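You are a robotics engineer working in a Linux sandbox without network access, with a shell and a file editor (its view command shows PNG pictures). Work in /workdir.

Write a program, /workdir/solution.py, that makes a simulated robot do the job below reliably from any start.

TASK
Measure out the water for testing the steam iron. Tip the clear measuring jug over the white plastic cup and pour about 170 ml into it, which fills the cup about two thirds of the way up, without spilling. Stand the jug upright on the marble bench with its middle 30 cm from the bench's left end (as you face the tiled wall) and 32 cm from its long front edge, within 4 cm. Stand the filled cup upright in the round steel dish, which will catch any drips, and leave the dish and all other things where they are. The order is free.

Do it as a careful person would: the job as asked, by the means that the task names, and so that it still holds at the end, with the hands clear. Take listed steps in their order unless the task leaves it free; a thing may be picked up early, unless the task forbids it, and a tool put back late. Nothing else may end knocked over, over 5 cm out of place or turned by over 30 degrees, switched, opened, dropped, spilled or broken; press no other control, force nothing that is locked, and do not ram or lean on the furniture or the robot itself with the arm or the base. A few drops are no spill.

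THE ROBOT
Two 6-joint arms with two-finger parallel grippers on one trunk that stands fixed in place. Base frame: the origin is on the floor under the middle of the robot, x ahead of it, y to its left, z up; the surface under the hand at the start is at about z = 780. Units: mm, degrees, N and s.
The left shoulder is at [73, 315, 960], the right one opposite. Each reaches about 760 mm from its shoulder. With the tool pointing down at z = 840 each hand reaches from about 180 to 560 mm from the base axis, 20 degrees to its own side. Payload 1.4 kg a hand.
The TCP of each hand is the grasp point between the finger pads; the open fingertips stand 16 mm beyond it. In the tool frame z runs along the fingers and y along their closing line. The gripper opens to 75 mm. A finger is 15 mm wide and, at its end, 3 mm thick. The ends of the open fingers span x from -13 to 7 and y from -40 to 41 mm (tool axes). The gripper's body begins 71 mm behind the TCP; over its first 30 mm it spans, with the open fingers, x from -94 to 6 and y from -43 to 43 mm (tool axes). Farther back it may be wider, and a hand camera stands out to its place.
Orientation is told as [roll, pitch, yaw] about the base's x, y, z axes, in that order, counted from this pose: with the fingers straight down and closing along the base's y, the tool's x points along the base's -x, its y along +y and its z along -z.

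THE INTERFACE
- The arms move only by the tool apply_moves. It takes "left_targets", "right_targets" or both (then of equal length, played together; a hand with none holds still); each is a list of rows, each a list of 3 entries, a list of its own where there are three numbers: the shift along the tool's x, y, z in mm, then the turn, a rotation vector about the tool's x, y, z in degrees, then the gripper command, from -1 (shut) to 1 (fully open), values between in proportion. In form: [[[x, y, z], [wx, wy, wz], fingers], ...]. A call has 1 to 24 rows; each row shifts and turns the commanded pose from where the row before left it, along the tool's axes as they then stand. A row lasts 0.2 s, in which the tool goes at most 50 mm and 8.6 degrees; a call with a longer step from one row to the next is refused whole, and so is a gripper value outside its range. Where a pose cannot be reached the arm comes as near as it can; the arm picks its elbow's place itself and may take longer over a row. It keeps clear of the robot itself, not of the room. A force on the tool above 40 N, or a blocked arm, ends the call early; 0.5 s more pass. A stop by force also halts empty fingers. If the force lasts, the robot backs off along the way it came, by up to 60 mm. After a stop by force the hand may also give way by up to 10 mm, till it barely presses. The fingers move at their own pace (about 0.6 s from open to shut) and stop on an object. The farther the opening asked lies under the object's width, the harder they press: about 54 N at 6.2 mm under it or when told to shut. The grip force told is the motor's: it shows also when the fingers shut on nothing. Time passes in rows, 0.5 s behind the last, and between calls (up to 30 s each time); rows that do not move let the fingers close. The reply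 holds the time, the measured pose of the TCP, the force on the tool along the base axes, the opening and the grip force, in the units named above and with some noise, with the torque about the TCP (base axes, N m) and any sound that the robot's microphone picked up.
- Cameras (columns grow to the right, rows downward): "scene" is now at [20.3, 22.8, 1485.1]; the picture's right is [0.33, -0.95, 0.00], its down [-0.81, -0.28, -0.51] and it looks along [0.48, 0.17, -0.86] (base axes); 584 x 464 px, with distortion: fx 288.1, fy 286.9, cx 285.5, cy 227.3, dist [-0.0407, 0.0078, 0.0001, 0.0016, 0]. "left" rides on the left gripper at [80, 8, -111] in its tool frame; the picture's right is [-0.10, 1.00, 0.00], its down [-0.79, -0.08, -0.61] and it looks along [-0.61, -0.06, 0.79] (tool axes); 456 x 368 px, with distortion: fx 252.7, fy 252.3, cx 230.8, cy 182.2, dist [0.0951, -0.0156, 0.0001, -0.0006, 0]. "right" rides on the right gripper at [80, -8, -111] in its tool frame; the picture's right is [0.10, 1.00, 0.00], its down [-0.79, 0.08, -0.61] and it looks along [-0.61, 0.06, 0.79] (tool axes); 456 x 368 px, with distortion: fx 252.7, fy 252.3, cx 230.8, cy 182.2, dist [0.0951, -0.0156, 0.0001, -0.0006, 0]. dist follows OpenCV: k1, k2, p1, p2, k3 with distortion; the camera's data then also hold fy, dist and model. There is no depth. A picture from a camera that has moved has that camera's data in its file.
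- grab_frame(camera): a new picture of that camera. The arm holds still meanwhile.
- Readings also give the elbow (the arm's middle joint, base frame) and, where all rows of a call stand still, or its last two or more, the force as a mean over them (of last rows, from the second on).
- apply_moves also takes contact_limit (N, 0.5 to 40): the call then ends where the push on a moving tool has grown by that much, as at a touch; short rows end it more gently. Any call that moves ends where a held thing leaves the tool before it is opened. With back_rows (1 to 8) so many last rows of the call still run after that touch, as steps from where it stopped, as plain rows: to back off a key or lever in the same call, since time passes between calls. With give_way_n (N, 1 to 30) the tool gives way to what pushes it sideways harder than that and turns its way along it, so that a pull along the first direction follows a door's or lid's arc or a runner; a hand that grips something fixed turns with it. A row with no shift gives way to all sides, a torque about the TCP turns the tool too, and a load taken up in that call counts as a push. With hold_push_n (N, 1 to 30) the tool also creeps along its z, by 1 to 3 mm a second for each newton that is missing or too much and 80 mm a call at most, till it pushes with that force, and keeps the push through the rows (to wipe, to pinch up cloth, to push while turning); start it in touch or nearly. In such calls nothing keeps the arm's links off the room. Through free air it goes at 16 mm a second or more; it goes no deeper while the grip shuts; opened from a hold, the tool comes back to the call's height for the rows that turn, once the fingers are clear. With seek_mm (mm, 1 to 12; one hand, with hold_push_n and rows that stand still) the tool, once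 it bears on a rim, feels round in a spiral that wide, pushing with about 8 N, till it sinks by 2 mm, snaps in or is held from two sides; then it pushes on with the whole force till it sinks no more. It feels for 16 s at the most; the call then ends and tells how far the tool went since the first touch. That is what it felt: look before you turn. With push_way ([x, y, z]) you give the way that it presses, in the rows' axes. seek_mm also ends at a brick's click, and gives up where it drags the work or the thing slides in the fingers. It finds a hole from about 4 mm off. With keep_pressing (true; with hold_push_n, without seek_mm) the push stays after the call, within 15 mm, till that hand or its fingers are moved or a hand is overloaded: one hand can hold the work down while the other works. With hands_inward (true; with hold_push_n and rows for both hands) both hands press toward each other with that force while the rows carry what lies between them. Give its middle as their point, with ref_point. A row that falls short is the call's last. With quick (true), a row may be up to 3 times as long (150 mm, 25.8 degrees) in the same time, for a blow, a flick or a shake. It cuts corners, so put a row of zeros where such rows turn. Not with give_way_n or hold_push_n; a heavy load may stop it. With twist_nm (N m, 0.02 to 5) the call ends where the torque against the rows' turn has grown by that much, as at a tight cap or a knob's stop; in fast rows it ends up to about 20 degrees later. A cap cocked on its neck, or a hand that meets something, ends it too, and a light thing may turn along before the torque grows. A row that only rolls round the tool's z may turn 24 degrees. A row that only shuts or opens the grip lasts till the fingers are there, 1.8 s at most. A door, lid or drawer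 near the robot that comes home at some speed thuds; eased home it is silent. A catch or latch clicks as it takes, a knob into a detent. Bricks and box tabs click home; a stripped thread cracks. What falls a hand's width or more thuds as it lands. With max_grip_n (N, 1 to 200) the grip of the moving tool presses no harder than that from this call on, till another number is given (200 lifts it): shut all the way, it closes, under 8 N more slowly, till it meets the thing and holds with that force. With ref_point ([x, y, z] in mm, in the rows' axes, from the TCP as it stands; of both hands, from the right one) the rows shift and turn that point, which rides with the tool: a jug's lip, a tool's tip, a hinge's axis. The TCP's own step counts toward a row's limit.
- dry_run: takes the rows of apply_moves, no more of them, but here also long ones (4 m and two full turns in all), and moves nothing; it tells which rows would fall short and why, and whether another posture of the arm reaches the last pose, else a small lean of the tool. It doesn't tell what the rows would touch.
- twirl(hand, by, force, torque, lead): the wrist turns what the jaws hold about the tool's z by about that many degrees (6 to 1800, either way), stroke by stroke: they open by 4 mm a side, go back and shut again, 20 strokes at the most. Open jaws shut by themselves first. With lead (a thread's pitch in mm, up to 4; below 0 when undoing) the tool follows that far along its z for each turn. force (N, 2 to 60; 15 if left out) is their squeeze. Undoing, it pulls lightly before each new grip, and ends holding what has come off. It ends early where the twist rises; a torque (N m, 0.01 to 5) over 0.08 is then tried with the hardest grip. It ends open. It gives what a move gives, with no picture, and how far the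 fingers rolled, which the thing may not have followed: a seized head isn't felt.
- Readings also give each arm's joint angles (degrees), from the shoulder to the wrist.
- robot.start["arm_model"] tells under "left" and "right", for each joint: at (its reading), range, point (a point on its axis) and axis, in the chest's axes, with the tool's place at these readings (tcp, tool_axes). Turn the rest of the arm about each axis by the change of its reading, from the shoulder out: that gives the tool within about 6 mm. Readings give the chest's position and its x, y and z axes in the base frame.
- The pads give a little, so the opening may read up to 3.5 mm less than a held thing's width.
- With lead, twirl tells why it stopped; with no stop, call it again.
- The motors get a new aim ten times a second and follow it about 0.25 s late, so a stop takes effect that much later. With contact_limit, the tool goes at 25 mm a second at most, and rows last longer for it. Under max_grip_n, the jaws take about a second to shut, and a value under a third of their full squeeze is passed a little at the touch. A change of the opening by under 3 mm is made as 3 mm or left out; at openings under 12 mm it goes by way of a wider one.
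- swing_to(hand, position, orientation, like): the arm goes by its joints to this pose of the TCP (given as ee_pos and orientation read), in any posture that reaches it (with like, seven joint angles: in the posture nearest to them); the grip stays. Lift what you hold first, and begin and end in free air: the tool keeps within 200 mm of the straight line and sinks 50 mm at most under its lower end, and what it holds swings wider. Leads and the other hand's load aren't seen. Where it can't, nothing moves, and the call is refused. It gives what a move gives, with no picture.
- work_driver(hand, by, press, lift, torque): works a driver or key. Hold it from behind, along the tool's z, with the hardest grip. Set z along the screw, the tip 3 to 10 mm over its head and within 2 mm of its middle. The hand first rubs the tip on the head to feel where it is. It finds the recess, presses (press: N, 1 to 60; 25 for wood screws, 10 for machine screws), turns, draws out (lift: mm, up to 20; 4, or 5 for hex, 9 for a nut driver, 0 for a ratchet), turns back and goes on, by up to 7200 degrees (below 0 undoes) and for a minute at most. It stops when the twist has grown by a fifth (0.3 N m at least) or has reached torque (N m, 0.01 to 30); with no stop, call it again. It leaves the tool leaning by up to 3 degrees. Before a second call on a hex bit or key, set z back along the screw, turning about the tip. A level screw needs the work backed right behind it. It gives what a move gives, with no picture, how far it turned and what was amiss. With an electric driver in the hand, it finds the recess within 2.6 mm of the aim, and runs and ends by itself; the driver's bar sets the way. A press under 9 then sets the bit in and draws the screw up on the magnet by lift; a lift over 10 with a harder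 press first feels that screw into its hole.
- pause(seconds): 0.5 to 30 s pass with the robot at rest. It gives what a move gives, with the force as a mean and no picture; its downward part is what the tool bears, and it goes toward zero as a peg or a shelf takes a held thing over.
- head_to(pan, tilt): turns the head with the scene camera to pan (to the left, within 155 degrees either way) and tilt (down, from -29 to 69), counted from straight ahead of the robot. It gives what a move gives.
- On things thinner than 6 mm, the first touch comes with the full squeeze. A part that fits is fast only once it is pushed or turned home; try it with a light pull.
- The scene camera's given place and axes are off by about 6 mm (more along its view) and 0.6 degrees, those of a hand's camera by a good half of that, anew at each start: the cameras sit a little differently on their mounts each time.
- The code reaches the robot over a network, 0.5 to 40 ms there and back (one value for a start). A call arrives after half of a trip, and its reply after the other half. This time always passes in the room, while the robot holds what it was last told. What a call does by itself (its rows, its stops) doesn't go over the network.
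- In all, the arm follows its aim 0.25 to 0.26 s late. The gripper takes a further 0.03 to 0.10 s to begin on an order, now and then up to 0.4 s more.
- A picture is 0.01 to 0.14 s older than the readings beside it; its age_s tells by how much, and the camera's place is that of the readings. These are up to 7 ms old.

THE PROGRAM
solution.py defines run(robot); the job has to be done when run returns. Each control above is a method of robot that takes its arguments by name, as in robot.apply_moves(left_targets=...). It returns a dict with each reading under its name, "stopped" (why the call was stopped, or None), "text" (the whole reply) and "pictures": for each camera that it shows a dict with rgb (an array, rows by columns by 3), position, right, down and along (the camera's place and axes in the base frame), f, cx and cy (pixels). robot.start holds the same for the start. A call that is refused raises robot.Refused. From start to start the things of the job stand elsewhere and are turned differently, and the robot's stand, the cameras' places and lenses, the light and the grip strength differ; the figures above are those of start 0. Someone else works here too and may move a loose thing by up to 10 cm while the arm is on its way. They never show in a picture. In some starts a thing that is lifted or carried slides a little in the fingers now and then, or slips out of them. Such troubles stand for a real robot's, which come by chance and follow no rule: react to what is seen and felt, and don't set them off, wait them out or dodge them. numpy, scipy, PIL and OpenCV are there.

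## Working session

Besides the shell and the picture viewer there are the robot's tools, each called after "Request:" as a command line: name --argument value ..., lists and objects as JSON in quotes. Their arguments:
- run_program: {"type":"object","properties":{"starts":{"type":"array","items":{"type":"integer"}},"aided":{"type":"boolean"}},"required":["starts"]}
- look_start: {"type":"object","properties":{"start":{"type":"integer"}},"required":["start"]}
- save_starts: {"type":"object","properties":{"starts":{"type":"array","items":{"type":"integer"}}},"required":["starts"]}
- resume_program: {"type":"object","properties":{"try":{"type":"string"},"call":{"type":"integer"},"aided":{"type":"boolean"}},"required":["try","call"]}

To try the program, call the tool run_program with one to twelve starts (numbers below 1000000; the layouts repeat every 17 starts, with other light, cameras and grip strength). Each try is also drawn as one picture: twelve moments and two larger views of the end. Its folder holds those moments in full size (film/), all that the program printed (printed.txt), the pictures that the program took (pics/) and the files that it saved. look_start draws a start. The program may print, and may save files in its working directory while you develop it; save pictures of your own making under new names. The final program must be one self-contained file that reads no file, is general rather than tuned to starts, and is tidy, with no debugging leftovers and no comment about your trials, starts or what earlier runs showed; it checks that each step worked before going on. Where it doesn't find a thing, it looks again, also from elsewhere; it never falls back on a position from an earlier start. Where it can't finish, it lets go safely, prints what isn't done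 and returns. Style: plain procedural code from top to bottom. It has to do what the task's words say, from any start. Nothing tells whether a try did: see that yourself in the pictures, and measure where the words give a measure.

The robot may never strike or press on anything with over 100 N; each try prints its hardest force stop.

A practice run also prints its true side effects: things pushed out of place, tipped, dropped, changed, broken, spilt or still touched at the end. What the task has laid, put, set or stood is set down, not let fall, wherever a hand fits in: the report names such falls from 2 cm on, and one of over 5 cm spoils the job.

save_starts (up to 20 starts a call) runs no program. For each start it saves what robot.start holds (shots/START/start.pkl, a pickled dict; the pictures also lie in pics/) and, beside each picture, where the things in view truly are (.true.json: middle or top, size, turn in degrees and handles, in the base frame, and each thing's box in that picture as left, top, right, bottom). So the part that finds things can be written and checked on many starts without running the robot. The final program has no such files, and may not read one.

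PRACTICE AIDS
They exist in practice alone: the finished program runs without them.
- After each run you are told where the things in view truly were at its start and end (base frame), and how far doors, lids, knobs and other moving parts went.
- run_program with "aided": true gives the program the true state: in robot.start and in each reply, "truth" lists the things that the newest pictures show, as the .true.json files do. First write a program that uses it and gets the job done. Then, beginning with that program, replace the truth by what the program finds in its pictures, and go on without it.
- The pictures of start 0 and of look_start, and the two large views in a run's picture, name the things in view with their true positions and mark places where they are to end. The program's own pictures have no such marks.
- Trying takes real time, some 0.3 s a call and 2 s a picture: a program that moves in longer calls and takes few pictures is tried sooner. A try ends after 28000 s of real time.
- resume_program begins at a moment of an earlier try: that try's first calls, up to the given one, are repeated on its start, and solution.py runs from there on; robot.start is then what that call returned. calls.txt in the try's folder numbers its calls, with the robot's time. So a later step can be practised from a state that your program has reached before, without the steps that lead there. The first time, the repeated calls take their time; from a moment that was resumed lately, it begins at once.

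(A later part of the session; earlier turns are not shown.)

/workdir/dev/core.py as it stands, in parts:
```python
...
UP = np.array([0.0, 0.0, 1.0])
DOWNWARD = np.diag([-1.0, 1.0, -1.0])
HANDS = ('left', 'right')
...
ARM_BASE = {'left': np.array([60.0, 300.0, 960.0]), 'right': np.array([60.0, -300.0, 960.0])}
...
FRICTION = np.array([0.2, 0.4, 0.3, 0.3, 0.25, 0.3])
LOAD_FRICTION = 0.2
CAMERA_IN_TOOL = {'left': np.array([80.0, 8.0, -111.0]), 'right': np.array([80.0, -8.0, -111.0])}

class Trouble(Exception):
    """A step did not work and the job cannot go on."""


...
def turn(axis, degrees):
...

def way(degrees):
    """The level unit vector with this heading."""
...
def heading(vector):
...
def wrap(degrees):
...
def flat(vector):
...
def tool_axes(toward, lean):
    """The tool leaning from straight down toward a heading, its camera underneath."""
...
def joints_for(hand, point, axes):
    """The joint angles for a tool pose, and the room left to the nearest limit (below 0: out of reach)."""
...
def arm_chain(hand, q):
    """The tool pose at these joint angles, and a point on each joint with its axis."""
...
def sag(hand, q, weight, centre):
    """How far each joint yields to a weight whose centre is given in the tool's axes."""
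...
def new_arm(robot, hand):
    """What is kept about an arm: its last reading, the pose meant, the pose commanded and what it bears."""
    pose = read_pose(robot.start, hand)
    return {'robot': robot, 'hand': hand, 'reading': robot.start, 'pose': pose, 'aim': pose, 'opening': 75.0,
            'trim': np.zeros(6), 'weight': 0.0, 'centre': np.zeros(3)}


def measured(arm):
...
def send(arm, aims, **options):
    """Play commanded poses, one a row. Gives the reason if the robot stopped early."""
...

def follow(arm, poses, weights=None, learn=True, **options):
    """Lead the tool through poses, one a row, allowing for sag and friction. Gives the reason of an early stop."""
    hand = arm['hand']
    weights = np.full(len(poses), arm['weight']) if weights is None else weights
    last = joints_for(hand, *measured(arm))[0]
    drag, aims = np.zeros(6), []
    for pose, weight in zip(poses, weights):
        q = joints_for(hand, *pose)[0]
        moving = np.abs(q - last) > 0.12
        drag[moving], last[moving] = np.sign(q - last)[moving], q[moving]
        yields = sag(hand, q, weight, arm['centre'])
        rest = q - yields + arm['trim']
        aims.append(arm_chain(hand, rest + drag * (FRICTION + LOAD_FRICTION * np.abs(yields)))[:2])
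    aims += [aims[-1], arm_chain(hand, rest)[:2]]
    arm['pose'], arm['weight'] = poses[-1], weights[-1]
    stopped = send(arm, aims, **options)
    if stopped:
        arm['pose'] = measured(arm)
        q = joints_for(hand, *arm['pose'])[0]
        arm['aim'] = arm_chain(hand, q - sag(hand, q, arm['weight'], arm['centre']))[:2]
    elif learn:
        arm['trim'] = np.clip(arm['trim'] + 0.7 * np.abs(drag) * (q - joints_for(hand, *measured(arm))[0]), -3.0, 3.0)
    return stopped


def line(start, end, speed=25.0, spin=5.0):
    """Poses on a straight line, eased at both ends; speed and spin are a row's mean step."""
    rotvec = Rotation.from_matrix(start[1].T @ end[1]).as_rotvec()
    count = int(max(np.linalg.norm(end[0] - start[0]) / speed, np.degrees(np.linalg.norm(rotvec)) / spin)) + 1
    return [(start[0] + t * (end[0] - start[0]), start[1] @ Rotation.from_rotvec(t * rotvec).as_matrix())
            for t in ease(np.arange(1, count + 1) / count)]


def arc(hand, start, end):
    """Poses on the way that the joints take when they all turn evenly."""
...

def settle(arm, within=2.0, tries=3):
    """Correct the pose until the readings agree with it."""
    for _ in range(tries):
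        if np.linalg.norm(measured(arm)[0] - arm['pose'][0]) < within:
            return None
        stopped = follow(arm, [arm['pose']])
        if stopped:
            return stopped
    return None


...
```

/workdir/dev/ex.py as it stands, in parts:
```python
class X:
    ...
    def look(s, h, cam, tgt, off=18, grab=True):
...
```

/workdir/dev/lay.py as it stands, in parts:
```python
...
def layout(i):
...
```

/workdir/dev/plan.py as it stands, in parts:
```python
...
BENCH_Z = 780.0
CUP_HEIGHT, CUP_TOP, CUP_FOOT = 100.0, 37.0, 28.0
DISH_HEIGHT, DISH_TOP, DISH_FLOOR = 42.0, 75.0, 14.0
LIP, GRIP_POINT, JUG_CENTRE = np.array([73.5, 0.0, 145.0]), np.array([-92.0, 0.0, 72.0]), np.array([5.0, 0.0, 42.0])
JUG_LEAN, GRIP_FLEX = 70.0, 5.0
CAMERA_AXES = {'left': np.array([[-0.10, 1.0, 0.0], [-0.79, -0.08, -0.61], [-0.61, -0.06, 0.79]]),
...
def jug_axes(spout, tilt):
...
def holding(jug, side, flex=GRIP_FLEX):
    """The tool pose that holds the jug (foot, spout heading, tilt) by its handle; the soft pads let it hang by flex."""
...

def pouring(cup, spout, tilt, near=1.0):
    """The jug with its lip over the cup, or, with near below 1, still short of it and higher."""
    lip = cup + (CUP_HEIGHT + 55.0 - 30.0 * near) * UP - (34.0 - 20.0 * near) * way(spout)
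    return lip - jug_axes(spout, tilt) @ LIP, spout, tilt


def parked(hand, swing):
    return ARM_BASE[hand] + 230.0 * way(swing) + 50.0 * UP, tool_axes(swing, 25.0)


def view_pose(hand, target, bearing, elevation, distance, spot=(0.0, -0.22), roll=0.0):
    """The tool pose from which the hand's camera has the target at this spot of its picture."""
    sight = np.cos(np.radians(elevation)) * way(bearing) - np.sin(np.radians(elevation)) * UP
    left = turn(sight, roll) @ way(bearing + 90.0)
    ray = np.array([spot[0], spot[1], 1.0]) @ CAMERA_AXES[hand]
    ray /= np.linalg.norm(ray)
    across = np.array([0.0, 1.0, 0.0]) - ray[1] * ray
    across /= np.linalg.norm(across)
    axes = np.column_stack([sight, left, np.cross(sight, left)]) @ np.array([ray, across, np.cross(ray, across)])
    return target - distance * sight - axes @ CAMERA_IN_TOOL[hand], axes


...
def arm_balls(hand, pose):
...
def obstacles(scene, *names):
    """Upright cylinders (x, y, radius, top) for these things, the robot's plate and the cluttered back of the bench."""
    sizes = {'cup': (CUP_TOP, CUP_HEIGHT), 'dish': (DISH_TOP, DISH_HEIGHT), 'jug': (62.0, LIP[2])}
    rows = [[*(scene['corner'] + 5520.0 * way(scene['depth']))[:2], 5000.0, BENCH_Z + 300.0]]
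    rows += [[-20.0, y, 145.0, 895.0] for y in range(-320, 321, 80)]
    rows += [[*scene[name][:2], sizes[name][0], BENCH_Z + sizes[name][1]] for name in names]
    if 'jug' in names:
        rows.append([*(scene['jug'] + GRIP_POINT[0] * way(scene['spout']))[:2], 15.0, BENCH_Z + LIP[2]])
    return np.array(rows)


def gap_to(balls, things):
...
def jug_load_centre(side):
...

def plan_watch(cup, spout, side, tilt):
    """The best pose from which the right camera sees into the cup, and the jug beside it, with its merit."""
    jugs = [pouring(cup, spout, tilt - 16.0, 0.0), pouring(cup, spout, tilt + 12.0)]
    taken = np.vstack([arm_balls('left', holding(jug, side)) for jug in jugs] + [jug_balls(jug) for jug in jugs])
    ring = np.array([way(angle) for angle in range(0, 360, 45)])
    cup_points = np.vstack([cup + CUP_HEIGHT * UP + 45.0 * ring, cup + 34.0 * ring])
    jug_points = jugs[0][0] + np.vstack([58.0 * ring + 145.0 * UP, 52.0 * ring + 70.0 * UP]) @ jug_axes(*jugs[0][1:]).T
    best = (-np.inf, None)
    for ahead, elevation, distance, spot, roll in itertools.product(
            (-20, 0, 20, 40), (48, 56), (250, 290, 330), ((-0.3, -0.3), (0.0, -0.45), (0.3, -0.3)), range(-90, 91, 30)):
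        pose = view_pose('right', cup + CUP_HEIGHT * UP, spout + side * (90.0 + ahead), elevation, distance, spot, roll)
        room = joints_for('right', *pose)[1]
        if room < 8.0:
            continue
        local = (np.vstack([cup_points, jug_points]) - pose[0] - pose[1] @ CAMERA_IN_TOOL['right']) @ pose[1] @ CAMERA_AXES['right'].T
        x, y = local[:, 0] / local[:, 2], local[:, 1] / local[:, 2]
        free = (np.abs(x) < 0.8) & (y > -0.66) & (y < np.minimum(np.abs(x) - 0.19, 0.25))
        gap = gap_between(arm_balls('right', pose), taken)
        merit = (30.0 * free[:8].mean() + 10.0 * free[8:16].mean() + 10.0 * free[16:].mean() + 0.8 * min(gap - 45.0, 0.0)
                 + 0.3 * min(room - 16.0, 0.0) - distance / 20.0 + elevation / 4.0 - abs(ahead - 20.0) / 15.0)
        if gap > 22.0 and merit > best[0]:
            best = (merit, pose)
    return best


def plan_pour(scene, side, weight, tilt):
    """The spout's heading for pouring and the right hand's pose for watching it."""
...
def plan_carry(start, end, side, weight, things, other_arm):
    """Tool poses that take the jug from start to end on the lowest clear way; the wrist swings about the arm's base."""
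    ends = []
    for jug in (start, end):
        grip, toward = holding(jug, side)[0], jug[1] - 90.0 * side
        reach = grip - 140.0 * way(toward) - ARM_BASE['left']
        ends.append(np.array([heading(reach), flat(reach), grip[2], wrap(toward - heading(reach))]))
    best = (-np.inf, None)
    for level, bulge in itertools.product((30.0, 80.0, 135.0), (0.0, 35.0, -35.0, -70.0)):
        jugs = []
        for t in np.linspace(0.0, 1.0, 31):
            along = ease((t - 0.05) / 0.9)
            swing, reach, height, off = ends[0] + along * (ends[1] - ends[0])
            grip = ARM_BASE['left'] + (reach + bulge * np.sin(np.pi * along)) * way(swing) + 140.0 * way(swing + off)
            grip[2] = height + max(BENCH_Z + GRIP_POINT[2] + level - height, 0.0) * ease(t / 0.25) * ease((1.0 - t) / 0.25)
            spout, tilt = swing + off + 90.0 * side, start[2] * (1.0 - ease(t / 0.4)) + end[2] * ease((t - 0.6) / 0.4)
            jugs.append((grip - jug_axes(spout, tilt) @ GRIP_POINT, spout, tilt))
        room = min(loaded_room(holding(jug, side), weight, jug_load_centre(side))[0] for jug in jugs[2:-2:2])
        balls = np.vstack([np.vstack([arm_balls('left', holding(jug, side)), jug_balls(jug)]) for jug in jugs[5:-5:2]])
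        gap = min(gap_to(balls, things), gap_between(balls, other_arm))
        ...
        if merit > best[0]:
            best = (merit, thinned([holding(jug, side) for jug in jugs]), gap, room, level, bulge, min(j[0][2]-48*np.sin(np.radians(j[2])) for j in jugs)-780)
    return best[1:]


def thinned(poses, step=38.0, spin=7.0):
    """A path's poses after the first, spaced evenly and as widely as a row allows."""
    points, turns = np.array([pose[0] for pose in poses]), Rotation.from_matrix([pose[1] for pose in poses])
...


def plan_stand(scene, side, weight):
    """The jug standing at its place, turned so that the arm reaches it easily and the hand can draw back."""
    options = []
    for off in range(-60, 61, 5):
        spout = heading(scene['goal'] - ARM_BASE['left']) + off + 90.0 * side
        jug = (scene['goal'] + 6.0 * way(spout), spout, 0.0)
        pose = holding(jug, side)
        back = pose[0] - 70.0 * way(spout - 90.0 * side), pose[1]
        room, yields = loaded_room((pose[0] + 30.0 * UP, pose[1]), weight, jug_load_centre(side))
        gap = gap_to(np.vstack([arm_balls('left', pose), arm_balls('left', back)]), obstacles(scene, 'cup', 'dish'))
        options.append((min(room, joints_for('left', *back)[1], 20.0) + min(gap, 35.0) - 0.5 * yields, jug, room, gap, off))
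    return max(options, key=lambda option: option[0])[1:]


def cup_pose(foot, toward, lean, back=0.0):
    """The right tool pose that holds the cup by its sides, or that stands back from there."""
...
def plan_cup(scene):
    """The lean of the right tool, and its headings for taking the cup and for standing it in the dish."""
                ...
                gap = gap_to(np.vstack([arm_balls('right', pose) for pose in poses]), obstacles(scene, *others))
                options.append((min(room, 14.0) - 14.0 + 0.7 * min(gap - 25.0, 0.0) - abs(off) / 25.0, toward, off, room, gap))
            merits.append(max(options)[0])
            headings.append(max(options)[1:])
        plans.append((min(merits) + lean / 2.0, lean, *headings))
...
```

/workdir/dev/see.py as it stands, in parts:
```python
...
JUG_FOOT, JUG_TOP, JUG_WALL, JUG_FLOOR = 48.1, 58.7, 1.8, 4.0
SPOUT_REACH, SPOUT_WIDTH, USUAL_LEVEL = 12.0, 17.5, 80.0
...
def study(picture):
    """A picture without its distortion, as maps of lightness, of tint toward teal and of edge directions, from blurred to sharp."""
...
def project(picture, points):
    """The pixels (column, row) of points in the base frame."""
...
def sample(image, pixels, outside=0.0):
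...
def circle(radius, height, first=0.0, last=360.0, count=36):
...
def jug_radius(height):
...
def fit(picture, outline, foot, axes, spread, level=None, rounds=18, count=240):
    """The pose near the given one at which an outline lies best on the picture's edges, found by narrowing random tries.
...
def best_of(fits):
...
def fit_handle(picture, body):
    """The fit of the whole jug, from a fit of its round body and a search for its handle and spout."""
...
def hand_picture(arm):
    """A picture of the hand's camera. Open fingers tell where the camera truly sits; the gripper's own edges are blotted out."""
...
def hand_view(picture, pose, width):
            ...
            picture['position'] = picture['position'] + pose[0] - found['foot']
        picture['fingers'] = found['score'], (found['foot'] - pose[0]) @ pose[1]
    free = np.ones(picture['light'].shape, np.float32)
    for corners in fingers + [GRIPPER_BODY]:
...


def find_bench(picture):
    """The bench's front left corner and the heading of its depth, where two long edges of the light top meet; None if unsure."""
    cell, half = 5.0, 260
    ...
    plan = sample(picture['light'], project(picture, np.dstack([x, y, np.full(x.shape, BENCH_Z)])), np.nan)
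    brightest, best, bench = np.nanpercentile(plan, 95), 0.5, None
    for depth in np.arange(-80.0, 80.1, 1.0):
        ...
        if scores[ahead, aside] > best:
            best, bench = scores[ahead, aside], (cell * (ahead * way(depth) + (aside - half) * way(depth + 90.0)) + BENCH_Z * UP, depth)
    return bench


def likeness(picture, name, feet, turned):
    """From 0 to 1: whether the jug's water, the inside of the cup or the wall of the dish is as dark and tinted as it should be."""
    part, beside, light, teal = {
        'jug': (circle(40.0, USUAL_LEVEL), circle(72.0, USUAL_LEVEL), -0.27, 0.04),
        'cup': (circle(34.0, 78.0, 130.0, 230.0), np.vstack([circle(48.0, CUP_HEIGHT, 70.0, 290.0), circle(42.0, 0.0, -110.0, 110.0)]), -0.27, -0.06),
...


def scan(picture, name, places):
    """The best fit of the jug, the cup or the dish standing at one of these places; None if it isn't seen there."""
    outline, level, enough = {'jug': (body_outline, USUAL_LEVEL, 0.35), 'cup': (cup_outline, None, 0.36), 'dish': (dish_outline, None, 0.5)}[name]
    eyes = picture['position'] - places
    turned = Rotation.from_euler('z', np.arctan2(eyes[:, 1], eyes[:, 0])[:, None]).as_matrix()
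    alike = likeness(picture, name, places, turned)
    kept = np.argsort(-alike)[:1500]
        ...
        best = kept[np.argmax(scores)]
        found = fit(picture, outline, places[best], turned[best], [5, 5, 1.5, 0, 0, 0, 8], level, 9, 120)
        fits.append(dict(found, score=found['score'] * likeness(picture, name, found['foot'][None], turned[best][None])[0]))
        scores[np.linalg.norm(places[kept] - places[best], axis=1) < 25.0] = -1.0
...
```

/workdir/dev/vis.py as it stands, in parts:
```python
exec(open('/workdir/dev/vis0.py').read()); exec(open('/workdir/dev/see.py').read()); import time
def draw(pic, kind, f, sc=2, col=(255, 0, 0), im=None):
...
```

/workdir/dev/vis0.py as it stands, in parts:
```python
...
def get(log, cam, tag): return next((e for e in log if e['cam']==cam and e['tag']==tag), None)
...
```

```bash
cd /workdir/dev; mkdir -p old; cp core.py plan.py see.py dbg.py old/; python - <<'E'
import re
s = open('core.py').read()
s = s.replace('''class Trouble(Exception):
    """A step did not work and the job cannot go on."""''', '''class Trouble(Exception):
    """A step did not work."""''')
s = s.replace("""            'trim': np.zeros(6), 'weight': 0.0, 'centre': np.zeros(3)}""", """            'trim': np.zeros(6), 'drag': np.zeros(6), 'weight': 0.0, 'centre': np.zeros(3), 'widths': None}""")
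a, b = s.index('def follow('), s.index('def line(')
s = s[:a] + '''def holds(arm):
    """Whether the fingers are as far apart as the thing that they have taken."""
    return arm['widths'] is not None and arm['widths'][0] < arm['reading'][arm['hand'] + '_width'] < arm['widths'][1]


def check(arm, stopped):
    """After a move: take up the arm's true pose and report it if the arm was stopped or has lost what it held."""
    lost = arm['widths'] is not None and not holds(arm)
    if lost:
        arm['widths'], arm['weight'], arm['trim'] = None, 0.0, np.zeros(6)
    if stopped:
        q = joints_for(arm['hand'], *measured(arm))[0]
        arm['aim'] = arm_chain(arm['hand'], q - sag(arm['hand'], q, arm['weight'], arm['centre']))[:2]
    if lost or stopped:
        arm['pose'] = measured(arm)
        raise Trouble('the %s hand %s' % (arm['hand'], 'lost its hold' if lost else 'was stopped: ' + stopped))


def follow(arm, poses, learn=True):
    """Lead the tool through poses, one a row, allowing for sag and friction."""
    hand = arm['hand']
    last = joints_for(hand, *measured(arm))[0]
    drag, aims = np.zeros(6), []
    for pose in poses:
        q = joints_for(hand, *pose)[0]
        moving = np.abs(q - last) > 0.12
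        drag[moving], last[moving] = np.sign(q - last)[moving], q[moving]
        yields = sag(hand, q, arm['weight'], arm['centre'])
        rest = q - yields + arm['trim']
        aims.append(arm_chain(hand, rest + drag * (FRICTION + LOAD_FRICTION * np.abs(yields)))[:2])
    arm['pose'] = poses[-1]
    check(arm, send(arm, aims + [aims[-1], arm_chain(hand, rest)[:2]]))
    if learn:
        arm['trim'] = np.clip(arm['trim'] + 0.7 * np.abs(drag) * (q - joints_for(hand, *measured(arm))[0]), -3.0, 3.0)


def bear(arm, pose, learn=True):
    """Swing the heavily laden arm by its joints to a pose near by, allowing for sag and friction."""
    hand = arm['hand']
    q = joints_for(hand, *pose)[0]
    step = q - joints_for(hand, *arm['pose'])[0]
    arm['drag'] = np.where(np.abs(step) > 0.12, np.sign(step), arm['drag'])
    yields = sag(hand, q, arm['weight'], arm['centre'])
    slack = 0.4 * (FRICTION + LOAD_FRICTION * np.abs(yields))
    aim = arm_chain(hand, q - yields + arm['trim'] + arm['drag'] * slack)[:2]
    arm['reading'] = arm['robot'].swing_to(hand=hand, position=aim[0].tolist(), like=arm['reading'][hand + '_joint angles'],
                                           orientation=Rotation.from_matrix(aim[1] @ DOWNWARD).as_euler('xyz', degrees=True).tolist())
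    arm['pose'], arm['aim'] = pose, aim
    check(arm, arm['reading']['stopped'])
    if learn:
        miss = q - joints_for(hand, *measured(arm))[0]
        arm['trim'] = np.clip(arm['trim'] + 0.5 * (miss - np.clip(miss, -slack, slack)), -4.0, 4.0)


''' + s[b:]
a = s.index('def settle(')
s = s[:a] + '''def glide(arm, pose, speed):
    """Go straight to a pose, and correct until the readings agree with it."""
    follow(arm, line(arm['pose'], pose, speed))
    for _ in range(3):
        if np.linalg.norm(measured(arm)[0] - pose[0]) > 2.0:
            follow(arm, [pose])


def set_fingers(arm, opening, **options):
    arm['opening'] = opening
    send(arm, [arm['aim']] * 5, **options)
'''
open('core.py', 'w').write(s)

s = open('plan.py').read()
a, b = s.index('def pouring('), s.index('def view_pose(')
s = s[:a] + '''def pouring(cup, spout, tilt, near=1.0):
    """The jug with its lip over the cup and its wall clear of the rim, or, with near below 1, still short of that and higher."""
    slope = np.radians(tilt + 10.0)
    height = (21.0 * np.cos(slope) + 18.0) / np.sin(slope) + 20.0 * (1.0 - near)
    lip = cup + (CUP_HEIGHT + height) * UP - (28.0 - 12.0 * near) * way(spout)
    return lip - jug_axes(spout, tilt) @ LIP, spout, tilt


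def parked(hand, swing, reach=230.0):
    return ARM_BASE[hand] + reach * way(swing) + 50.0 * UP, tool_axes(swing, 25.0)


def drawn_back(pose, distance, rise=0.0):
    return pose[0] - distance * way(heading(pose[1][:, 2])) + rise * UP, pose[1]


''' + s[b:]
s = s.replace('''def plan_watch(''', '''def plan_travel(hand, start, goal, things):
    """Poses that take the empty hand to a goal: up, across and down, no higher than is needed to clear the things."""
    best = (-np.inf, None)
    for height in (900.0, 945.0, 990.0, 1035.0):
        first, last = [(point + max(height - point[2], 0.0) * UP, axes) for point, axes in (start, goal)]
        across = arc(hand, first, last)
        gap = gap_to(np.vstack([arm_balls(hand, pose) for pose in across]), things)
        merit = min(gap, 35.0) + 3.0 * min(joints_for(hand, *first)[1], joints_for(hand, *last)[1], 2.0) - height / 50.0
        if merit > best[0]:
            best = (merit, line(start, first, 20.0) + across + line(last, goal, 15.0))
    return best[1]


def plan_look(scene):
    """The pose from which the left camera looks down on the jug and all round it."""
    options = []
    for off, elevation, distance in itertools.product(range(-40, 41, 10), (52, 60, 68), (290, 250)):
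        pose = view_pose('left', scene['jug'] + 80.0 * UP, heading(scene['jug'] - ARM_BASE['left']) + off, elevation, distance, (0.0, -0.42))
        room, gap = joints_for('left', *pose)[1], gap_to(arm_balls('left', pose), obstacles(scene, 'cup', 'dish', 'jug'))
        options.append((2.0 * min(room, 10.0) + min(gap, 30.0) - abs(off) / 10.0 - elevation / 4.0 + distance / 20.0, pose))
    return max(options, key=lambda option: option[0])[1]


def plan_side(scene):
    """From which side the jug's handle is taken: 1 with the spout to the hand's left, -1 with it to the right."""
    options = []
    for side in (1, -1):
        pose = holding((scene['jug'], scene['spout'], 0.0), side, 0.0)
        poses = [pose, drawn_back(pose, 60.0)]
        room = min(joints_for('left', *pose)[1] for pose in poses)
        gap = gap_to(np.vstack([arm_balls('left', pose) for pose in poses]), obstacles(scene, 'cup', 'dish'))
        options.append((room + min(gap, 20.0), side))
    return max(options)[1]


def plan_watch(''')
s = s.replace("""            best = (merit, thinned([holding(jug, side) for jug in jugs]), gap, room, level, bulge, min(j[0][2]-48*np.sin(np.radians(j[2])) for j in jugs)-780)
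    return best[1:]""", """            best = (merit, [holding(jug, side) for jug in jugs])
    return thinned(best[1])""")
s = s.replace('def thinned(poses, step=38.0, spin=7.0):\n    """A path\'s poses after the first, spaced evenly and as widely as a row allows."""', 'def thinned(poses, step=80.0, spin=15.0):\n    """A path\'s poses after the first, evenly spaced."""')
s = s.replace("""def plan_stand(scene, side, weight):""", "def plan_stand(scene, goal, side, weight):").replace("heading(scene['goal'] - ARM_BASE['left'])", "heading(goal - ARM_BASE['left'])").replace("(scene['goal'] + 6.0 * way(spout)", "(goal + JUG_MIDDLE * way(spout)")
s = s.replace("        back = pose[0] - 70.0 * way(spout - 90.0 * side), pose[1]\n", "        back = drawn_back(pose, 70.0)\n")
s = s.replace(" - 0.5 * yields, jug, room, gap, off))\n    return max(options, key=lambda option: option[0])[1:]", " - 0.5 * yields, jug))\n    return max(options, key=lambda option: option[0])[1]")
s = s.replace("JUG_LEAN, GRIP_FLEX = 70.0, 5.0", "JUG_MIDDLE, JUG_LEAN, GRIP_FLEX = 6.0, 70.0, 5.0")
s = s.replace("toward, off, room, gap))", "toward))").replace("headings.append(max(options)[1:])", "headings.append(max(options)[1])")
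open('plan.py', 'w').write(s)

s = open('see.py').read()
s = s.replace('''def likeness(picture, name, feet, turned):''', '''def likeness(picture, name, feet, turned, level):''')
s = s.replace("(circle(40.0, USUAL_LEVEL), circle(72.0, USUAL_LEVEL), -0.27, 0.04)", "(circle(40.0, level), circle(72.0, level), -0.27, 0.04)")
s = s.replace('''def scan(picture, name, places):''', '''def scan(picture, name, places, level):''')
s = s.replace("    outline, level, enough = {'jug': (body_outline, USUAL_LEVEL, 0.35), 'cup': (cup_outline, None, 0.36), 'dish': (dish_outline, None, 0.5)}[name]\n",
 "    outline, water, enough = {'jug': (body_outline, level, 0.35), 'cup': (cup_outline, None, 0.36), 'dish': (dish_outline, None, 0.5)}[name]\n")
s = s.replace("alike = likeness(picture, name, places, turned)", "alike = likeness(picture, name, places, turned, level)")
s = s.replace("[5, 5, 1.5, 0, 0, 0, 8], level, 9, 120)", "[5, 5, 1.5, 0, 0, 0, 8], water, 9, 120)").replace("turned[best][None])[0]))", "turned[best][None], level)[0]))")
s = s.replace("        picture['fingers'] = found['score'], (found['foot'] - pose[0]) @ pose[1]\n", "")
s += '''

def water_steps(picture, cup, spout):
    eye = (picture['position'] - cup['foot']) @ cup['axes']
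    angles = heading(eye) + np.arange(125.0, 236.0, 3.0)
    angles = np.radians(angles[np.cos(np.radians(angles - spout)) > -0.2])[:, None]
    heights = np.arange(0.0, 96.0, 0.5)
    wall = np.dstack([cup_inside(heights) * np.cos(angles), cup_inside(heights) * np.sin(angles), heights + 0.0 * angles])
    at_rim = wall + (eye - wall) * ((CUP_HEIGHT - heights) / (eye[2] - heights))[:, None]
    shown = np.hypot(at_rim[..., 0], at_rim[..., 1]) < CUP_TOP - 3.0
    pixels = project(picture, wall @ cup['axes'].T + cup['foot'])
    return heights, shown, sample(picture['teal'], pixels), sample(picture['light'], pixels)


def cup_inside(height):
    return CUP_FOOT - 1.5 + (CUP_TOP - CUP_FOOT) * height / CUP_HEIGHT


def waterline(picture, cup, spout):
    """The height of the water in the cup, where its far wall turns darker and more teal; 0 if none shows."""
    heights, shown, teal, light = water_steps(picture, cup, spout)
    kernel = np.concatenate([np.ones(8), [0.0], -np.ones(8)])[None] / 8.0
    teal, light = [cv2.filter2D(image, -1, kernel) for image in (teal, light)]
    shown = cv2.erode(shown.astype(np.uint8), np.ones((1, 13))) > 0
    steps = np.sum(np.clip(np.minimum(teal / 0.06, -light / 0.1), -1.0, 3.0) * shown, axis=0) / np.maximum(shown.sum(axis=0), 6)
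    return float(heights[np.argmax(steps)]) if steps.max() > 0.45 else 0.0
'''
open('see.py', 'w').write(s)
E
cat > job.py <<'E'


# ---------------------------------------------------------------- the job

WANTED, FLOW_LAG, STOP_LAG, FLOW_PER_DEGREE = 170.0, 2.0, 0.6, 20.0
GOAL_FROM_END, GOAL_FROM_FRONT = 300.0, 320.0
JUG_OPENING, CUP_OPENING, CUP_WEIGHT = 38.0, 75.0, 1.9
# Where the left arm waits (swing, reach) and how far the head turns, in each further look at the bench.
LOOKS = ((80.0, 230.0, 0.0), (-30.0, 400.0, 0.0), (80.0, 230.0, -20.0), (-30.0, 400.0, 20.0), (125.0, 260.0, 15.0))


def cup_volume(level):
    return np.pi * np.mean(cup_inside(np.linspace(CUP_FLOOR, level, 20)) ** 2) * max(level - CUP_FLOOR, 0.0) / 1000.0


def jug_weight(level):
    return 1.05 + 9.81e-6 * np.pi * (jug_radius(level / 2.0) - JUG_WALL) ** 2 * (level - JUG_FLOOR)


def travel(arm, goal, scene):
    if np.linalg.norm(arm['pose'][0] - goal[0]) > 1.0:
        follow(arm, plan_travel(arm['hand'], arm['pose'], goal, obstacles(scene, *[name for name in ('cup', 'dish', 'jug') if name in scene])))


def scene_picture(robot):
    return study(robot.grab_frame(camera='scene')['pictures']['scene'])


def bench_places(scene):
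    """Where a thing may stand: on the bench, or on the floor of the dish."""
    deep, along = np.meshgrid(np.arange(20.0, 520.0, 7.0), np.arange(20.0, 1100.0, 7.0))
    places = scene['corner'] + np.outer(deep, way(scene['depth'])) + np.outer(along, way(scene['depth'] - 90.0))
    if 'dish' in scene:
        places[np.linalg.norm(places - scene['dish'], axis=1) < DISH_TOP - CUP_FOOT, 2] += DISH_FLOOR
    return places


def survey(arms, scene):
    """Find the bench, the dish, the cup and the jug with the head's camera, looking again past the arm where one is hidden."""
    robot, missing, pictures = arms['left']['robot'], ['dish', 'cup', 'jug'], []
    pan, tilt = robot.start['head pan, tilt']
    travel(arms['right'], parked('right', -75.0), scene)
    for swing, reach, aside in LOOKS:
        travel(arms['left'], parked('left', swing, reach), scene)
        robot.head_to(pan=pan + aside, tilt=tilt)
        pictures.append(scene_picture(robot))
        if 'corner' not in scene:
            scene.update(find_bench(pictures[-1]))
        while 'corner' in scene and pictures:
            picture = pictures.pop(0)
            for name in list(missing):
                found = scan(picture, name, bench_places(scene), scene['level'])
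                note('scan', name, found and (found['foot'], round(found['score'], 2), found['level']), off=found and (name, found['foot']))  #dbg
                if found:
                    scene[name] = np.array([*found['foot'][:2], BENCH_Z + DISH_FLOOR * (found['foot'][2] > BENCH_Z + DISH_FLOOR / 2.0)])
                    missing.remove(name)
        if not missing:
            return
    raise Trouble('the %s was not seen' % ' or the '.join(missing if 'corner' in scene else ['bench']))


def close_in(arm, outline, seen, hold, stages):
    """Lead the open hand to its hold on a thing (a pose in the thing's axes), fitting the thing anew at each stage."""
    for back, spread, enough in stages:
        glide(arm, drawn_back((seen['foot'] + seen['axes'] @ hold[0], seen['axes'] @ hold[1]), back), 9.0)
        picture, last = hand_picture(arm), seen
        seen = best_of([fit(picture, outline, seen['foot'], seen['axes'], spread, seen['level'], 24, 600) for _ in range(2)])
        note('close', back, round(seen['score'], 2), (seen['foot'] - last['foot']) @ arm['pose'][1], rv(seen['axes'], last['axes']), seen['level'])  #dbg
        if seen['score'] < enough:
            raise Trouble('the %s hand does not see clearly what it is to take' % arm['hand'])
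    glide(arm, (seen['foot'] + seen['axes'] @ hold[0], seen['axes'] @ hold[1]), 6.0)
    return seen


def grasp(arm, widths, force):
    set_fingers(arm, 0.0, max_grip_n=force)
    arm['widths'] = widths
    rep(arm, 'grasp')  #dbg
    check(arm, None)


def withdraw(arm, opening):
    """Open the hand and draw it straight back from the thing that it was at."""
    arm['widths'], arm['weight'] = None, 0.0
    if arm['opening'] != opening:
        set_fingers(arm, opening)
    follow(arm, line(arm['pose'], drawn_back(arm['pose'], 65.0, 10.0), 8.0))


def camera_offset(seen, surveyed):
    """How far the hand finds a thing from where the head's camera had it; the same is to be expected of other places."""
    offset = (seen['foot'] - surveyed) * [1.0, 1.0, 0.0]
    return offset if flat(offset) < 30.0 else np.zeros(3)


def carry(left, load, end, scene, other):
    things = obstacles(scene, 'cup', 'dish')
    for pose in plan_carry(load['jug'], end, load['side'], left['weight'], things, arm_balls('right', other['pose'])):
        bear(left, pose)
    load['jug'] = end


def lift_jug(left, load, level):
    """Take up the jug's weight by degrees, and raise it a little."""
    foot, spout, _ = load['jug']
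    left['centre'] = jug_load_centre(load['side'])
    for rise, share in ((0.0, 0.5), (8.0, 1.0), (30.0, 1.0)):
        left['weight'], load['jug'] = share * jug_weight(level), (foot + rise * UP, spout, 0.0)
        bear(left, holding(load['jug'], load['side'], share * GRIP_FLEX), rise > 10.0)
    rep(left, 'lifted')  #dbg


def lower_jug(left, load):
    """Lower the jug to the bench and hand its weight over by degrees."""
    (x, y, _), spout, _ = load['jug']
    weight = left['weight']
    for rise, share in ((12.0, 1.0), (0.0, 1.0), (0.0, 0.5), (0.0, 0.0)):
        left['weight'], left['trim'] = share * weight, share * left['trim']
        bear(left, holding((np.array([x, y, BENCH_Z + rise]), spout, 0.0), load['side'], share * GRIP_FLEX), False)
    rep(left, 'lowered')  #dbg


def watch_cup(right, cup, spread):
    picture = hand_picture(right)
    cup = fit(picture, cup_outline, cup['foot'], cup['axes'], spread, None, 15, 300)
    if cup['score'] < 0.45:
        raise Trouble('the cup is not seen where it stood')
    return picture, cup


def jug_over_cup(picture, cup, place, jug, spread, tries):
    """The jug's foot and axes as seen beside the cup, told for the cup standing upright at its place; None if it isn't seen."""
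    foot, axes = cup['foot'] + cup['axes'] @ (jug[0] - place), cup['axes'] @ jug[1]
    seen = best_of([fit(picture, jug_outline, foot, axes, spread, None, 21, 400) for _ in range(tries)])
    note('   jug', round(seen['score'], 2), 'cup', round(cup['score'], 2), cup['foot'], end=' ')  #dbg
    return (place + (seen['foot'] - cup['foot']) @ cup['axes'], cup['axes'].T @ seen['axes']) if seen['score'] > 0.3 else None


def pour(arms, load, scene):
    """Tip the jug over the cup while the right camera watches its lip and the rising water."""
    left, right, side, place = arms['left'], arms['right'], load['side'], scene['cup']
    onset = np.degrees(np.arctan2(LIP[2] - scene['level'], JUG_TOP - JUG_WALL))
    spout, watch = plan_pour(scene, side, left['weight'], onset)
    right['opening'] = 4.0
    travel(right, watch, scene)
    picture, cup = watch_cup(right, {'foot': place, 'axes': np.eye(3)}, [13, 13, 10, 3, 3, 0, 0])
    note('watch', round(cup['score'], 2), cup['foot'] - place, rv(cup['axes'], np.eye(3)), 'onset', onset, 'side', side)  #dbg
    before = volume = cup_volume(waterline(picture, cup, spout))
    ready = pouring(place, spout, onset - 17.0, 0.0)
    carry(left, load, ready, scene, right)
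    # The hold: the tool's place and axes in the jug's axes, as they are seen to be.
    hold = [GRIP_POINT, holding((place, 0.0, 0.0), side)[1]]
    weight, clock, rate, tilt, unseen = left['weight'], left['reading']['clock'], 0.0, ready[2], 0
    stages = [(-17.0, 0.0), (-12.0, 0.5), (-9.0, 1.0), (-7.0, 1.0)]
    try:
        for step in range(90):
            picture, cup = watch_cup(right, cup, [3, 3, 0.5, 0, 0, 0, 0])
            point, axes = measured(left)
            jug = point - axes @ hold[1].T @ hold[0], axes @ hold[1].T
            seen = jug_over_cup(picture, cup, place, jug, *(([13, 13, 13, 3.5, 3.5, 4, 0], 3) if step == 0 else ([5, 5, 5, 1.5, 1.5, 1.5, 0], 1)))
            unseen = 0 if seen else unseen + 1
            if unseen > (3 if step >= len(stages) else 0):
                raise Trouble('the jug is not seen over the cup')
            if seen:
                lip = seen[0] + seen[1] @ LIP
                if step < len(stages):
                    hold[1] = seen[1].T @ axes
                gain = 1.0 if step < len(stages) else 0.3
                hold[0] = hold[0] + gain * (hold[1] @ axes.T @ (point - lip) + LIP - hold[0])
                note('lip', (lip - place - CUP_HEIGHT * UP) @ turn(UP, spout), 'rot', rv(seen[1], jug_axes(spout, tilt)) @ turn(UP, spout), end=' ')  #dbg
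            level = waterline(picture, cup, spout)
            now = left['reading']['clock']
            rate = max(cup_volume(level) - volume, 0.0) / max(now - clock, 0.7) if volume else 0.0
            volume, clock = max(cup_volume(level), volume), now
            scene['poured'], left['weight'] = volume, weight - 0.00981 * (volume - before)
            note('t %.1f tilt %.1f meas %.1f level %.1f vol %.0f rate %.0f' % (now, tilt, np.degrees(np.arccos((axes @ hold[1].T)[2, 2])), level, volume, rate))  #dbg
            if volume + STOP_LAG * rate > WANTED - 3.0:
                break
            if step < len(stages):
                tilt, near = onset + stages[step][0], stages[step][1]
            else:
                tilt += np.clip(0.5 * (WANTED + 8.0 - volume - FLOW_LAG * rate) / FLOW_PER_DEGREE, 0.0, 0.7)
            if tilt > onset + (16.0 if volume > before else 10.0):
                raise Trouble('the water is not seen to rise in the cup')
            foot, axes = pouring(place, spout, tilt, near)[0], jug_axes(spout, tilt)
            bear(left, (foot + axes @ hold[0], axes @ hold[1]))
    finally:
        if holds(left):
            for tilt, near in ((max(tilt - 7.0, ready[2]), min(1.0, 1.0)), (max(tilt - 14.0, ready[2]), 0.6), (ready[2], 0.0)):
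                foot, axes = pouring(place, spout, tilt, near)[0], jug_axes(spout, tilt)
                bear(left, (foot + axes @ hold[0], axes @ hold[1]))
        scene['level'] -= 1000.0 * (volume - before) / (np.pi * (jug_radius(scene['level']) - JUG_WALL) ** 2)
    picture, cup = watch_cup(right, cup, [3, 3, 0.5, 0, 0, 0, 0])
    level = waterline(picture, cup, spout)
    scene['poured'] = max(cup_volume(level), volume)
    note('POURED level %.1f vol %.0f' % (level, cup_volume(level)), 'cup', round(cup['score'], 2))  #dbg


def serve_jug(arms, scene):
    """Take the jug by its handle, fill the cup if it is still short of water, and stand the jug at its place."""
    left, surveyed = arms['left'], scene['jug']
    left['opening'] = JUG_OPENING
    travel(left, plan_look(scene), scene)
    picture = hand_picture(left)
    seen = fit_handle(picture, fit(picture, body_outline, surveyed, np.eye(3), [13, 13, 10, 3, 3, 0, 5], scene['level'], 21, 400))
    note('over', round(seen['score'], 2), seen['foot'] - surveyed, heading(seen['axes'][:, 0]), seen['level'])  #dbg
    if seen['score'] < 0.4:
        raise Trouble('the jug is not seen where it stood')
    scene['spout'] = heading(seen['axes'][:, 0])
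    side = plan_side(scene)
    seen.update(foot=(surveyed + seen['foot']) / 2.0, axes=jug_axes(scene['spout'], 0.0))
    travel(left, drawn_back(holding((seen['foot'], scene['spout'], 0.0), side, 0.0), 80.0), scene)
    try:
        seen = close_in(left, jug_outline, seen, holding((np.zeros(3), 0.0, 0.0), side, 0.0),
                        ((80.0, [10, 10, 10, 3, 3, 2.5, 2], 0.37), (45.0, [4, 4, 4, 1.5, 1.5, 1.5, 1], 0.32)))
        grasp(left, (7.0, 14.0), 200.0)
        scene['level'], spout = seen['level'], heading(seen['axes'][:, 0])
        load = {'side': side, 'jug': (left['pose'][0] - jug_axes(spout, 0.0) @ GRIP_POINT, spout, 0.0)}
        lift_jug(left, load, scene['level'])
        try:
            if scene['poured'] < WANTED - 15.0:
                pour(arms, load, scene)
        finally:
            if holds(left):
                travel(arms['right'], parked('right', -75.0), scene)
                foot, spout, _ = plan_stand(scene, scene['goal'] + camera_offset(seen, surveyed), side, left['weight'])
                carry(left, load, (foot + 30.0 * UP, spout, 0.0), scene, arms['right'])
                lower_jug(left, load)
                scene['jug'], scene['spout'] = foot, spout
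    finally:
        withdraw(left, JUG_OPENING)


def serve_cup(arms, scene):
    """Take the filled cup by its sides and stand it in the dish."""
    right, surveyed = arms['right'], scene['cup']
    travel(arms['left'], parked('left', LOOKS[0][0]), scene)
    lean, take, put = plan_cup(scene)
    right['opening'] = CUP_OPENING
    travel(right, drawn_back(cup_pose(surveyed, take, lean), 80.0), scene)
    try:
        seen = close_in(right, cup_outline, {'foot': surveyed, 'axes': np.eye(3), 'level': None}, cup_pose(np.zeros(3), take, lean),
                        ((80.0, [13, 13, 10, 3, 3, 0, 0], 0.45), (45.0, [4, 4, 4, 1.5, 1.5, 0, 0], 0.4), (24.0, [2.5, 2.5, 2.5, 1, 1, 0, 0], 0.3)))
        grasp(right, (60.0, 73.0), 12.0)
        offset = camera_offset(seen, surveyed) + (seen['foot'][2] - surveyed[2]) * UP
        right['weight'], place, toward = CUP_WEIGHT, seen['foot'], take
        try:
            follow(right, line(right['pose'], cup_pose(place + 65.0 * UP, take, lean), 10.0))
            follow(right, arc('right', right['pose'], cup_pose(scene['dish'] + offset + 65.0 * UP, put, lean)))
            dish = fit(scene_picture(right['robot']), dish_outline, scene['dish'], np.eye(3), [3, 3, 0, 0, 0, 0, 0])
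            note('dish', round(dish['score'], 2), dish['foot'] - scene['dish'], 'offset', offset)  #dbg
            if dish['score'] < 0.25:
                raise Trouble('the dish is not seen where it stood')
            place, toward = scene['dish'] + offset + DISH_FLOOR * UP, put
            scene['cup'] = scene['dish'] + DISH_FLOOR * UP
        finally:
            if holds(right):
                follow(right, arc('right', right['pose'], cup_pose(place + (65.0 - DISH_FLOOR) * UP, toward, lean)))
                glide(right, right['pose'], 6.0)
                follow(right, line(right['pose'], cup_pose(place - 2.0 * UP, toward, lean), 6.0), False)
                right['weight'] = 0.0
                follow(right, [right['pose']], False)
                rep(right, 'cup down')  #dbg
    finally:
        withdraw(right, CUP_OPENING)


def still_to_do(scene):
    """What the last survey and the last look into the cup show to be undone, with the step that does it."""
    return [(what, step) for what, step, undone in (
        ('the cup is not filled', serve_jug, scene['poured'] < WANTED - 15.0),
        ('the jug does not stand at its place', serve_jug, 'jug' not in scene or flat(scene['jug'] - JUG_MIDDLE * way(scene['spout']) - scene['goal']) > 25.0),
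        ('the cup does not stand in the dish', serve_cup, 'cup' not in scene or 'dish' not in scene or flat(scene['cup'] - scene['dish']) > 35.0)) if undone]


def run(robot):
    robot = spy(robot)  #dbg
    arms = {hand: new_arm(robot, hand) for hand in HANDS}
    scene = {'poured': 0.0, 'level': USUAL_LEVEL, 'spout': 0.0}
    for arm in arms.values():
        follow(arm, line(arm['pose'], (np.append(arm['pose'][0][:2], 1010.0), arm['pose'][1])))
    for rounds_left in range(7, -1, -1):
        try:
            survey(arms, scene)
            note('jug off', scene['jug'] - JUG_MIDDLE * way(scene['spout']) - scene['goal'], 'cup off', scene['cup'] - scene['dish'])  #dbg
            if not still_to_do(scene) or not rounds_left:
                break
            still_to_do(scene)[0][1](arms, scene)
        except (Trouble, robot.Refused) as trouble:
            print('A step did not work:', trouble)
    for what, _ in still_to_do(scene):
        print('Not done:', what)
    finish()  #dbg
E
python - <<'E'
s = open('/workdir/dev/see.py').read()
s = s.replace('''    """The bench's front left corner and the heading of its depth, where two long edges of the light top meet; None if unsure."""''', '''    """The bench's front left corner, where two long edges of the light top meet, the heading of its depth and the jug's goal; empty if unsure."""''')
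s = s.replace("brightest, best, bench = np.nanpercentile(plan, 95), 0.5, None", "brightest, best, bench = np.nanpercentile(plan, 95), 0.5, {}")
s = s.replace("""            best, bench = scores[ahead, aside], (cell * (ahead * way(depth) + (aside - half) * way(depth + 90.0)) + BENCH_Z * UP, depth)
""", """            best, corner = scores[ahead, aside], cell * (ahead * way(depth) + (aside - half) * way(depth + 90.0)) + BENCH_Z * UP
            bench = {'corner': corner, 'depth': depth, 'goal': corner + GOAL_FROM_FRONT * way(depth) + GOAL_FROM_END * way(depth - 90.0)}
""")
open('/workdir/dev/see.py', 'w').write(s)
s = open('/workdir/dev/plan.py').read()
s = s.replace("CUP_HEIGHT, CUP_TOP, CUP_FOOT = 100.0, 37.0, 28.0", "CUP_HEIGHT, CUP_TOP, CUP_FOOT, CUP_FLOOR = 100.0, 37.0, 28.0, 2.0")
s = s.replace("""    rows = [[*(scene['corner'] + 5520.0 * way(scene['depth']))[:2], 5000.0, BENCH_Z + 300.0]]
    rows += [[-20.0, y, 145.0, 895.0] for y in range(-320, 321, 80)]
""", """    rows = [[-20.0, y, 145.0, 895.0] for y in range(-320, 321, 80)]
    if 'corner' in scene:
        rows.append([*(scene['corner'] + 5520.0 * way(scene['depth']))[:2], 5000.0, BENCH_Z + 300.0])
""")
open('/workdir/dev/plan.py', 'w').write(s)
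E
cat > dbg.py <<'E'


import pickle, builtins, sys, traceback
np.set_printoptions(precision=1, suppress=True, linewidth=200)
LOG, TRUTH, LAST = [], {}, {}
NAMES = {'jug': 'measuring jug', 'cup': 'plastic cup', 'dish': 'steel parts dish'}
class spy:
    def __init__(s, robot):
        s.r = robot; LAST.update(robot.start)
    def __getattr__(s, name):
        f = getattr(s.r, name)
        if name in ('start', 'Refused'): return f
        def g(**k):
            r = f(**k)
            if name == 'grab_frame':
                cam = k['camera']; st = [x.name for x in traceback.extract_stack()]
                LOG.append(dict(pic=r['pictures'][cam], cam=cam, tag=' '.join(n for n in st if n in ('survey', 'serve_jug', 'serve_cup', 'close_in', 'pour')), truth=r.get('truth'),
                                arms={h: dict(r={k: v for k, v in LAST.items() if k.startswith(h) or k == 'clock'}) for h in HANDS}))
                for t in r.get('truth') or []: TRUTH[t['name']] = t
            else:
                LAST.update(r)
                if r.get('stopped'): note('STOP', name, r['stopped'])
            return r
        return g
def finish():
    pickle.dump(LOG, open('log.pkl', 'wb'))
def rv(A, B): return Rotation.from_matrix(A @ B.T).as_rotvec(degrees=True)
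def rep(arm, tag):
    h = arm['hand']; p, R = measured(arm); r = arm['reading']
    note('%5.1f' % r['clock'], h[0], tag, p, 'e', p - arm['pose'][0], rv(R, arm['pose'][1]), 'trim', arm['trim'], 'w', r[h + '_width'])
def note(*a, off=None, **k):
    with open('dbg.txt', 'a') as f: builtins.print(*[str(x).replace('array', '').replace('np.float64', '').replace('np.float32', '') if not isinstance(x, float) else '%.2f' % x for x in a], file=f, **k)
def print(*a):
    note('#%d' % len(LOG), *a); builtins.print(*a)
E
cat > mk.sh <<'E'
#!/bin/bash
# mk.sh [final]
cd /workdir/dev
if [ "$1" = final ]; then cat head.py core.py plan.py see.py job.py | grep -v '#dbg$' > ../solution.py
else cat core.py plan.py see.py dbg.py job.py > ../solution.py; fi
python -m py_compile ../solution.py && wc -l ../solution.py
E
chmod +x mk.sh; ./mk.sh
cat > /tmp/t.py <<'E'
exec(open('/workdir/dev/vis.py').read())
for i in range(17):
    S = layout(i); t0=time.time()
    rule = 1 if wrap(S['spout'] - heading(S['jug'] - 92 * way(S['spout']) - ARM_BASE['left'])) > 0 else -1
    side = plan_side(S); look = plan_look(S)
    G = holding((S['jug'], S['spout'], 0), side, 0)
    a, w = plan_pour(S, side, 7, 47)
    print(i, rule, side, 'look room %.0f' % joints_for('left', *look)[1], 'pre80 room %.0f %.0f' % (joints_for('left', *drawn_back(G, 80))[1], joints_for('left', *G)[1]), 'gap %.0f' % gap_to(arm_balls('left', drawn_back(G, 80)), obstacles(S, 'cup', 'dish')),
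      'trav z', max(p[0][2] for p in plan_travel('left', look, drawn_back(G, 80), obstacles(S, 'cup', 'dish', 'jug'))).round(), look[0][2].round(), 'elev', np.degrees(np.arctan2((w[0] + w[1] @ CAMERA_IN_TOOL['right'])[2] - 880, flat(w[0] + w[1] @ CAMERA_IN_TOOL['right'] - S['cup']))).round(), plan_cup(S)[0], '%.1f' % (time.time() - t0))
E
python /tmp/t.py
```

```text
1042 ../solution.py
0 1 1 look room 24 pre80 room 18 20 gap 193 trav z 1018.0 1018.0 elev 56.0 66.0 1.1
1 1 1 look room 14 pre80 room 32 44 gap 116 trav z 1018.0 1018.0 elev 56.0 66.0 1.0
2 -1 -1 look room 27 pre80 room 5 21 gap 49 trav z 1018.0 1018.0 elev 48.0 66.0 0.4
3 1 1 look room 27 pre80 room 17 21 gap 90 trav z 1018.0 1018.0 elev 48.0 66.0 0.4
4 1 1 look room 23 pre80 room 39 48 gap 52 trav z 1018.0 1018.0 elev 56.0 66.0 0.9
5 1 1 look room 24 pre80 room 28 40 gap 76 trav z 1018.0 1018.0 elev 48.0 66.0 0.5
6 -1 -1 look room 27 pre80 room 27 36 gap 183 trav z 1018.0 1018.0 elev 56.0 66.0 0.5
7 1 1 look room 25 pre80 room 39 48 gap 26 trav z 1018.0 1018.0 elev 56.0 66.0 0.8
8 -1 -1 look room 24 pre80 room 14 32 gap 81 trav z 1018.0 1018.0 elev 56.0 66.0 0.5
9 -1 -1 look room -5 pre80 room 26 34 gap 160 trav z 1018.0 1018.0 elev 48.0 66.0 0.4
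10 1 1 look room 28 pre80 room 4 21 gap 42 trav z 1018.0 1018.0 elev 56.0 66.0 1.1
11 1 1 look room 28 pre80 room 19 20 gap 106 trav z 1018.0 1018.0 elev 56.0 66.0 0.9
12 -1 -1 look room 24 pre80 room 15 30 gap 87 trav z 1018.0 1018.0 elev 56.0 66.0 0.5
13 -1 -1 look room 24 pre80 room 18 27 gap 17 trav z 1018.0 1018.0 elev 56.0 66.0 0.5
14 -1 -1 look room 25 pre80 room 22 28 gap 234 trav z 1018.0 1018.0 elev 56.0 66.0 0.5
15 -1 -1 look room 28 pre80 room -3 8 gap 31 trav z 1018.0 1018.0 elev 56.0 66.0 0.5
16 1 1 look room 1 pre80 room 19 25 gap 156 trav z 1018.0 1018.0 elev 56.0 66.0 1.2
```

```bash
cd /workdir/dev; python - <<'E'
s = open('plan.py').read()
s = s.replace("(52, 60, 68), (290, 250)):", "(44, 52, 60), (250, 290, 330)):").replace("- abs(off) / 10.0 - elevation / 4.0 + distance / 20.0, pose))", "- abs(off) / 10.0 - abs(elevation - 52.0) / 3.0 - abs(distance - 290.0) / 20.0, pose))")
s = s.replace('''def plan_side(scene):''', '''def standoff(hand, pose):
    """How far back from a hold the hand first looks: as far as the arm can draw in."""
    return next((back for back in (80.0, 72.0, 64.0) if joints_for(hand, *drawn_back(pose, back))[1] > 5.0), 58.0)


def plan_side(scene):''')
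open('plan.py', 'w').write(s)
s = open('job.py').read()
s = s.replace("""    travel(left, drawn_back(holding((seen['foot'], scene['spout'], 0.0), side, 0.0), 80.0), scene)
""", """    grip = holding((seen['foot'], scene['spout'], 0.0), side, 0.0)
    back = standoff('left', grip)
    travel(left, drawn_back(grip, back), scene)
""").replace("((80.0, [10, 10, 10, 3, 3, 2.5, 2], 0.37), (45.0,", "((back, [10, 10, 10, 3, 3, 2.5, 2], 0.37), (42.0,")
s = s.replace("""    travel(right, drawn_back(cup_pose(surveyed, take, lean), 80.0), scene)
""", """    back = standoff('right', cup_pose(surveyed, take, lean))
    travel(right, cup_pose(surveyed, take, lean, back), scene)
""").replace("((80.0, [13, 13, 10, 3, 3, 0, 0], 0.45)", "((back, [13, 13, 10, 3, 3, 0, 0], 0.45)")
open('job.py', 'w').write(s)
E
python /tmp/t.py | cut -c1-60 | egrep '^(9|16|1|15) '; ./mk.sh
```

```text
1 1 1 look room 14 pre80 room 32 44 gap 116 trav z 1018.0 10
9 -1 -1 look room 23 pre80 room 26 34 gap 160 trav z 1008.0 
15 -1 -1 look room 28 pre80 room -3 8 gap 31 trav z 1018.0 1
16 1 1 look room 29 pre80 room 19 25 gap 156 trav z 1008.0 1
1050 ../solution.py
```

Request:
run_program --starts '[5]' --aided true

```text
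start 5: the program ran to its end; ended at 261 s after 165 calls; force stops 0; side effects: none; picture: runs/042_start5/film.png
truly, at the start (base frame, mm): measuring jug middle [535.0, 290.0, 852.0], turned -82.0 degrees; plastic cup middle [482.0, 39.0, 830.0], turned 11.0 degrees; marble bench top top [710.0, 110.0, 780.0], turned -90.0 degrees; screw dish top [393.0, -173.0, 794.0], turned -89.0 degrees; steel parts dish middle [393.0, -173.0, 801.0], turned -89.0 degrees
truly, at the end (base frame, mm): measuring jug middle [604.0, 197.0, 852.0], turned -157.0 degrees; plastic cup middle [482.0, 39.0, 830.0], turned 11.0 degrees; marble bench top top [710.0, 110.0, 780.0], turned -90.0 degrees; screw dish top [393.0, -173.0, 794.0], turned -89.0 degrees
truly, parts that move: large fibre router front antenna turns from 4 (shut) to 95 (open) degrees: 4.4 at the start, 4.4 to 4.4 on the way, 4.4 at the end
A step did not work: the right hand does not see clearly what it is to take
A step did not work: the right hand does not see clearly what it is to take
A step did not work: the right hand does not see clearly what it is to take
A step did not work: the right hand does not see clearly what it is to take
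A step did not work: the right hand does not see clearly what it is to take
A step did not work: the right hand does not see clearly what it is to take
Not done: the cup does not stand in the dish
```

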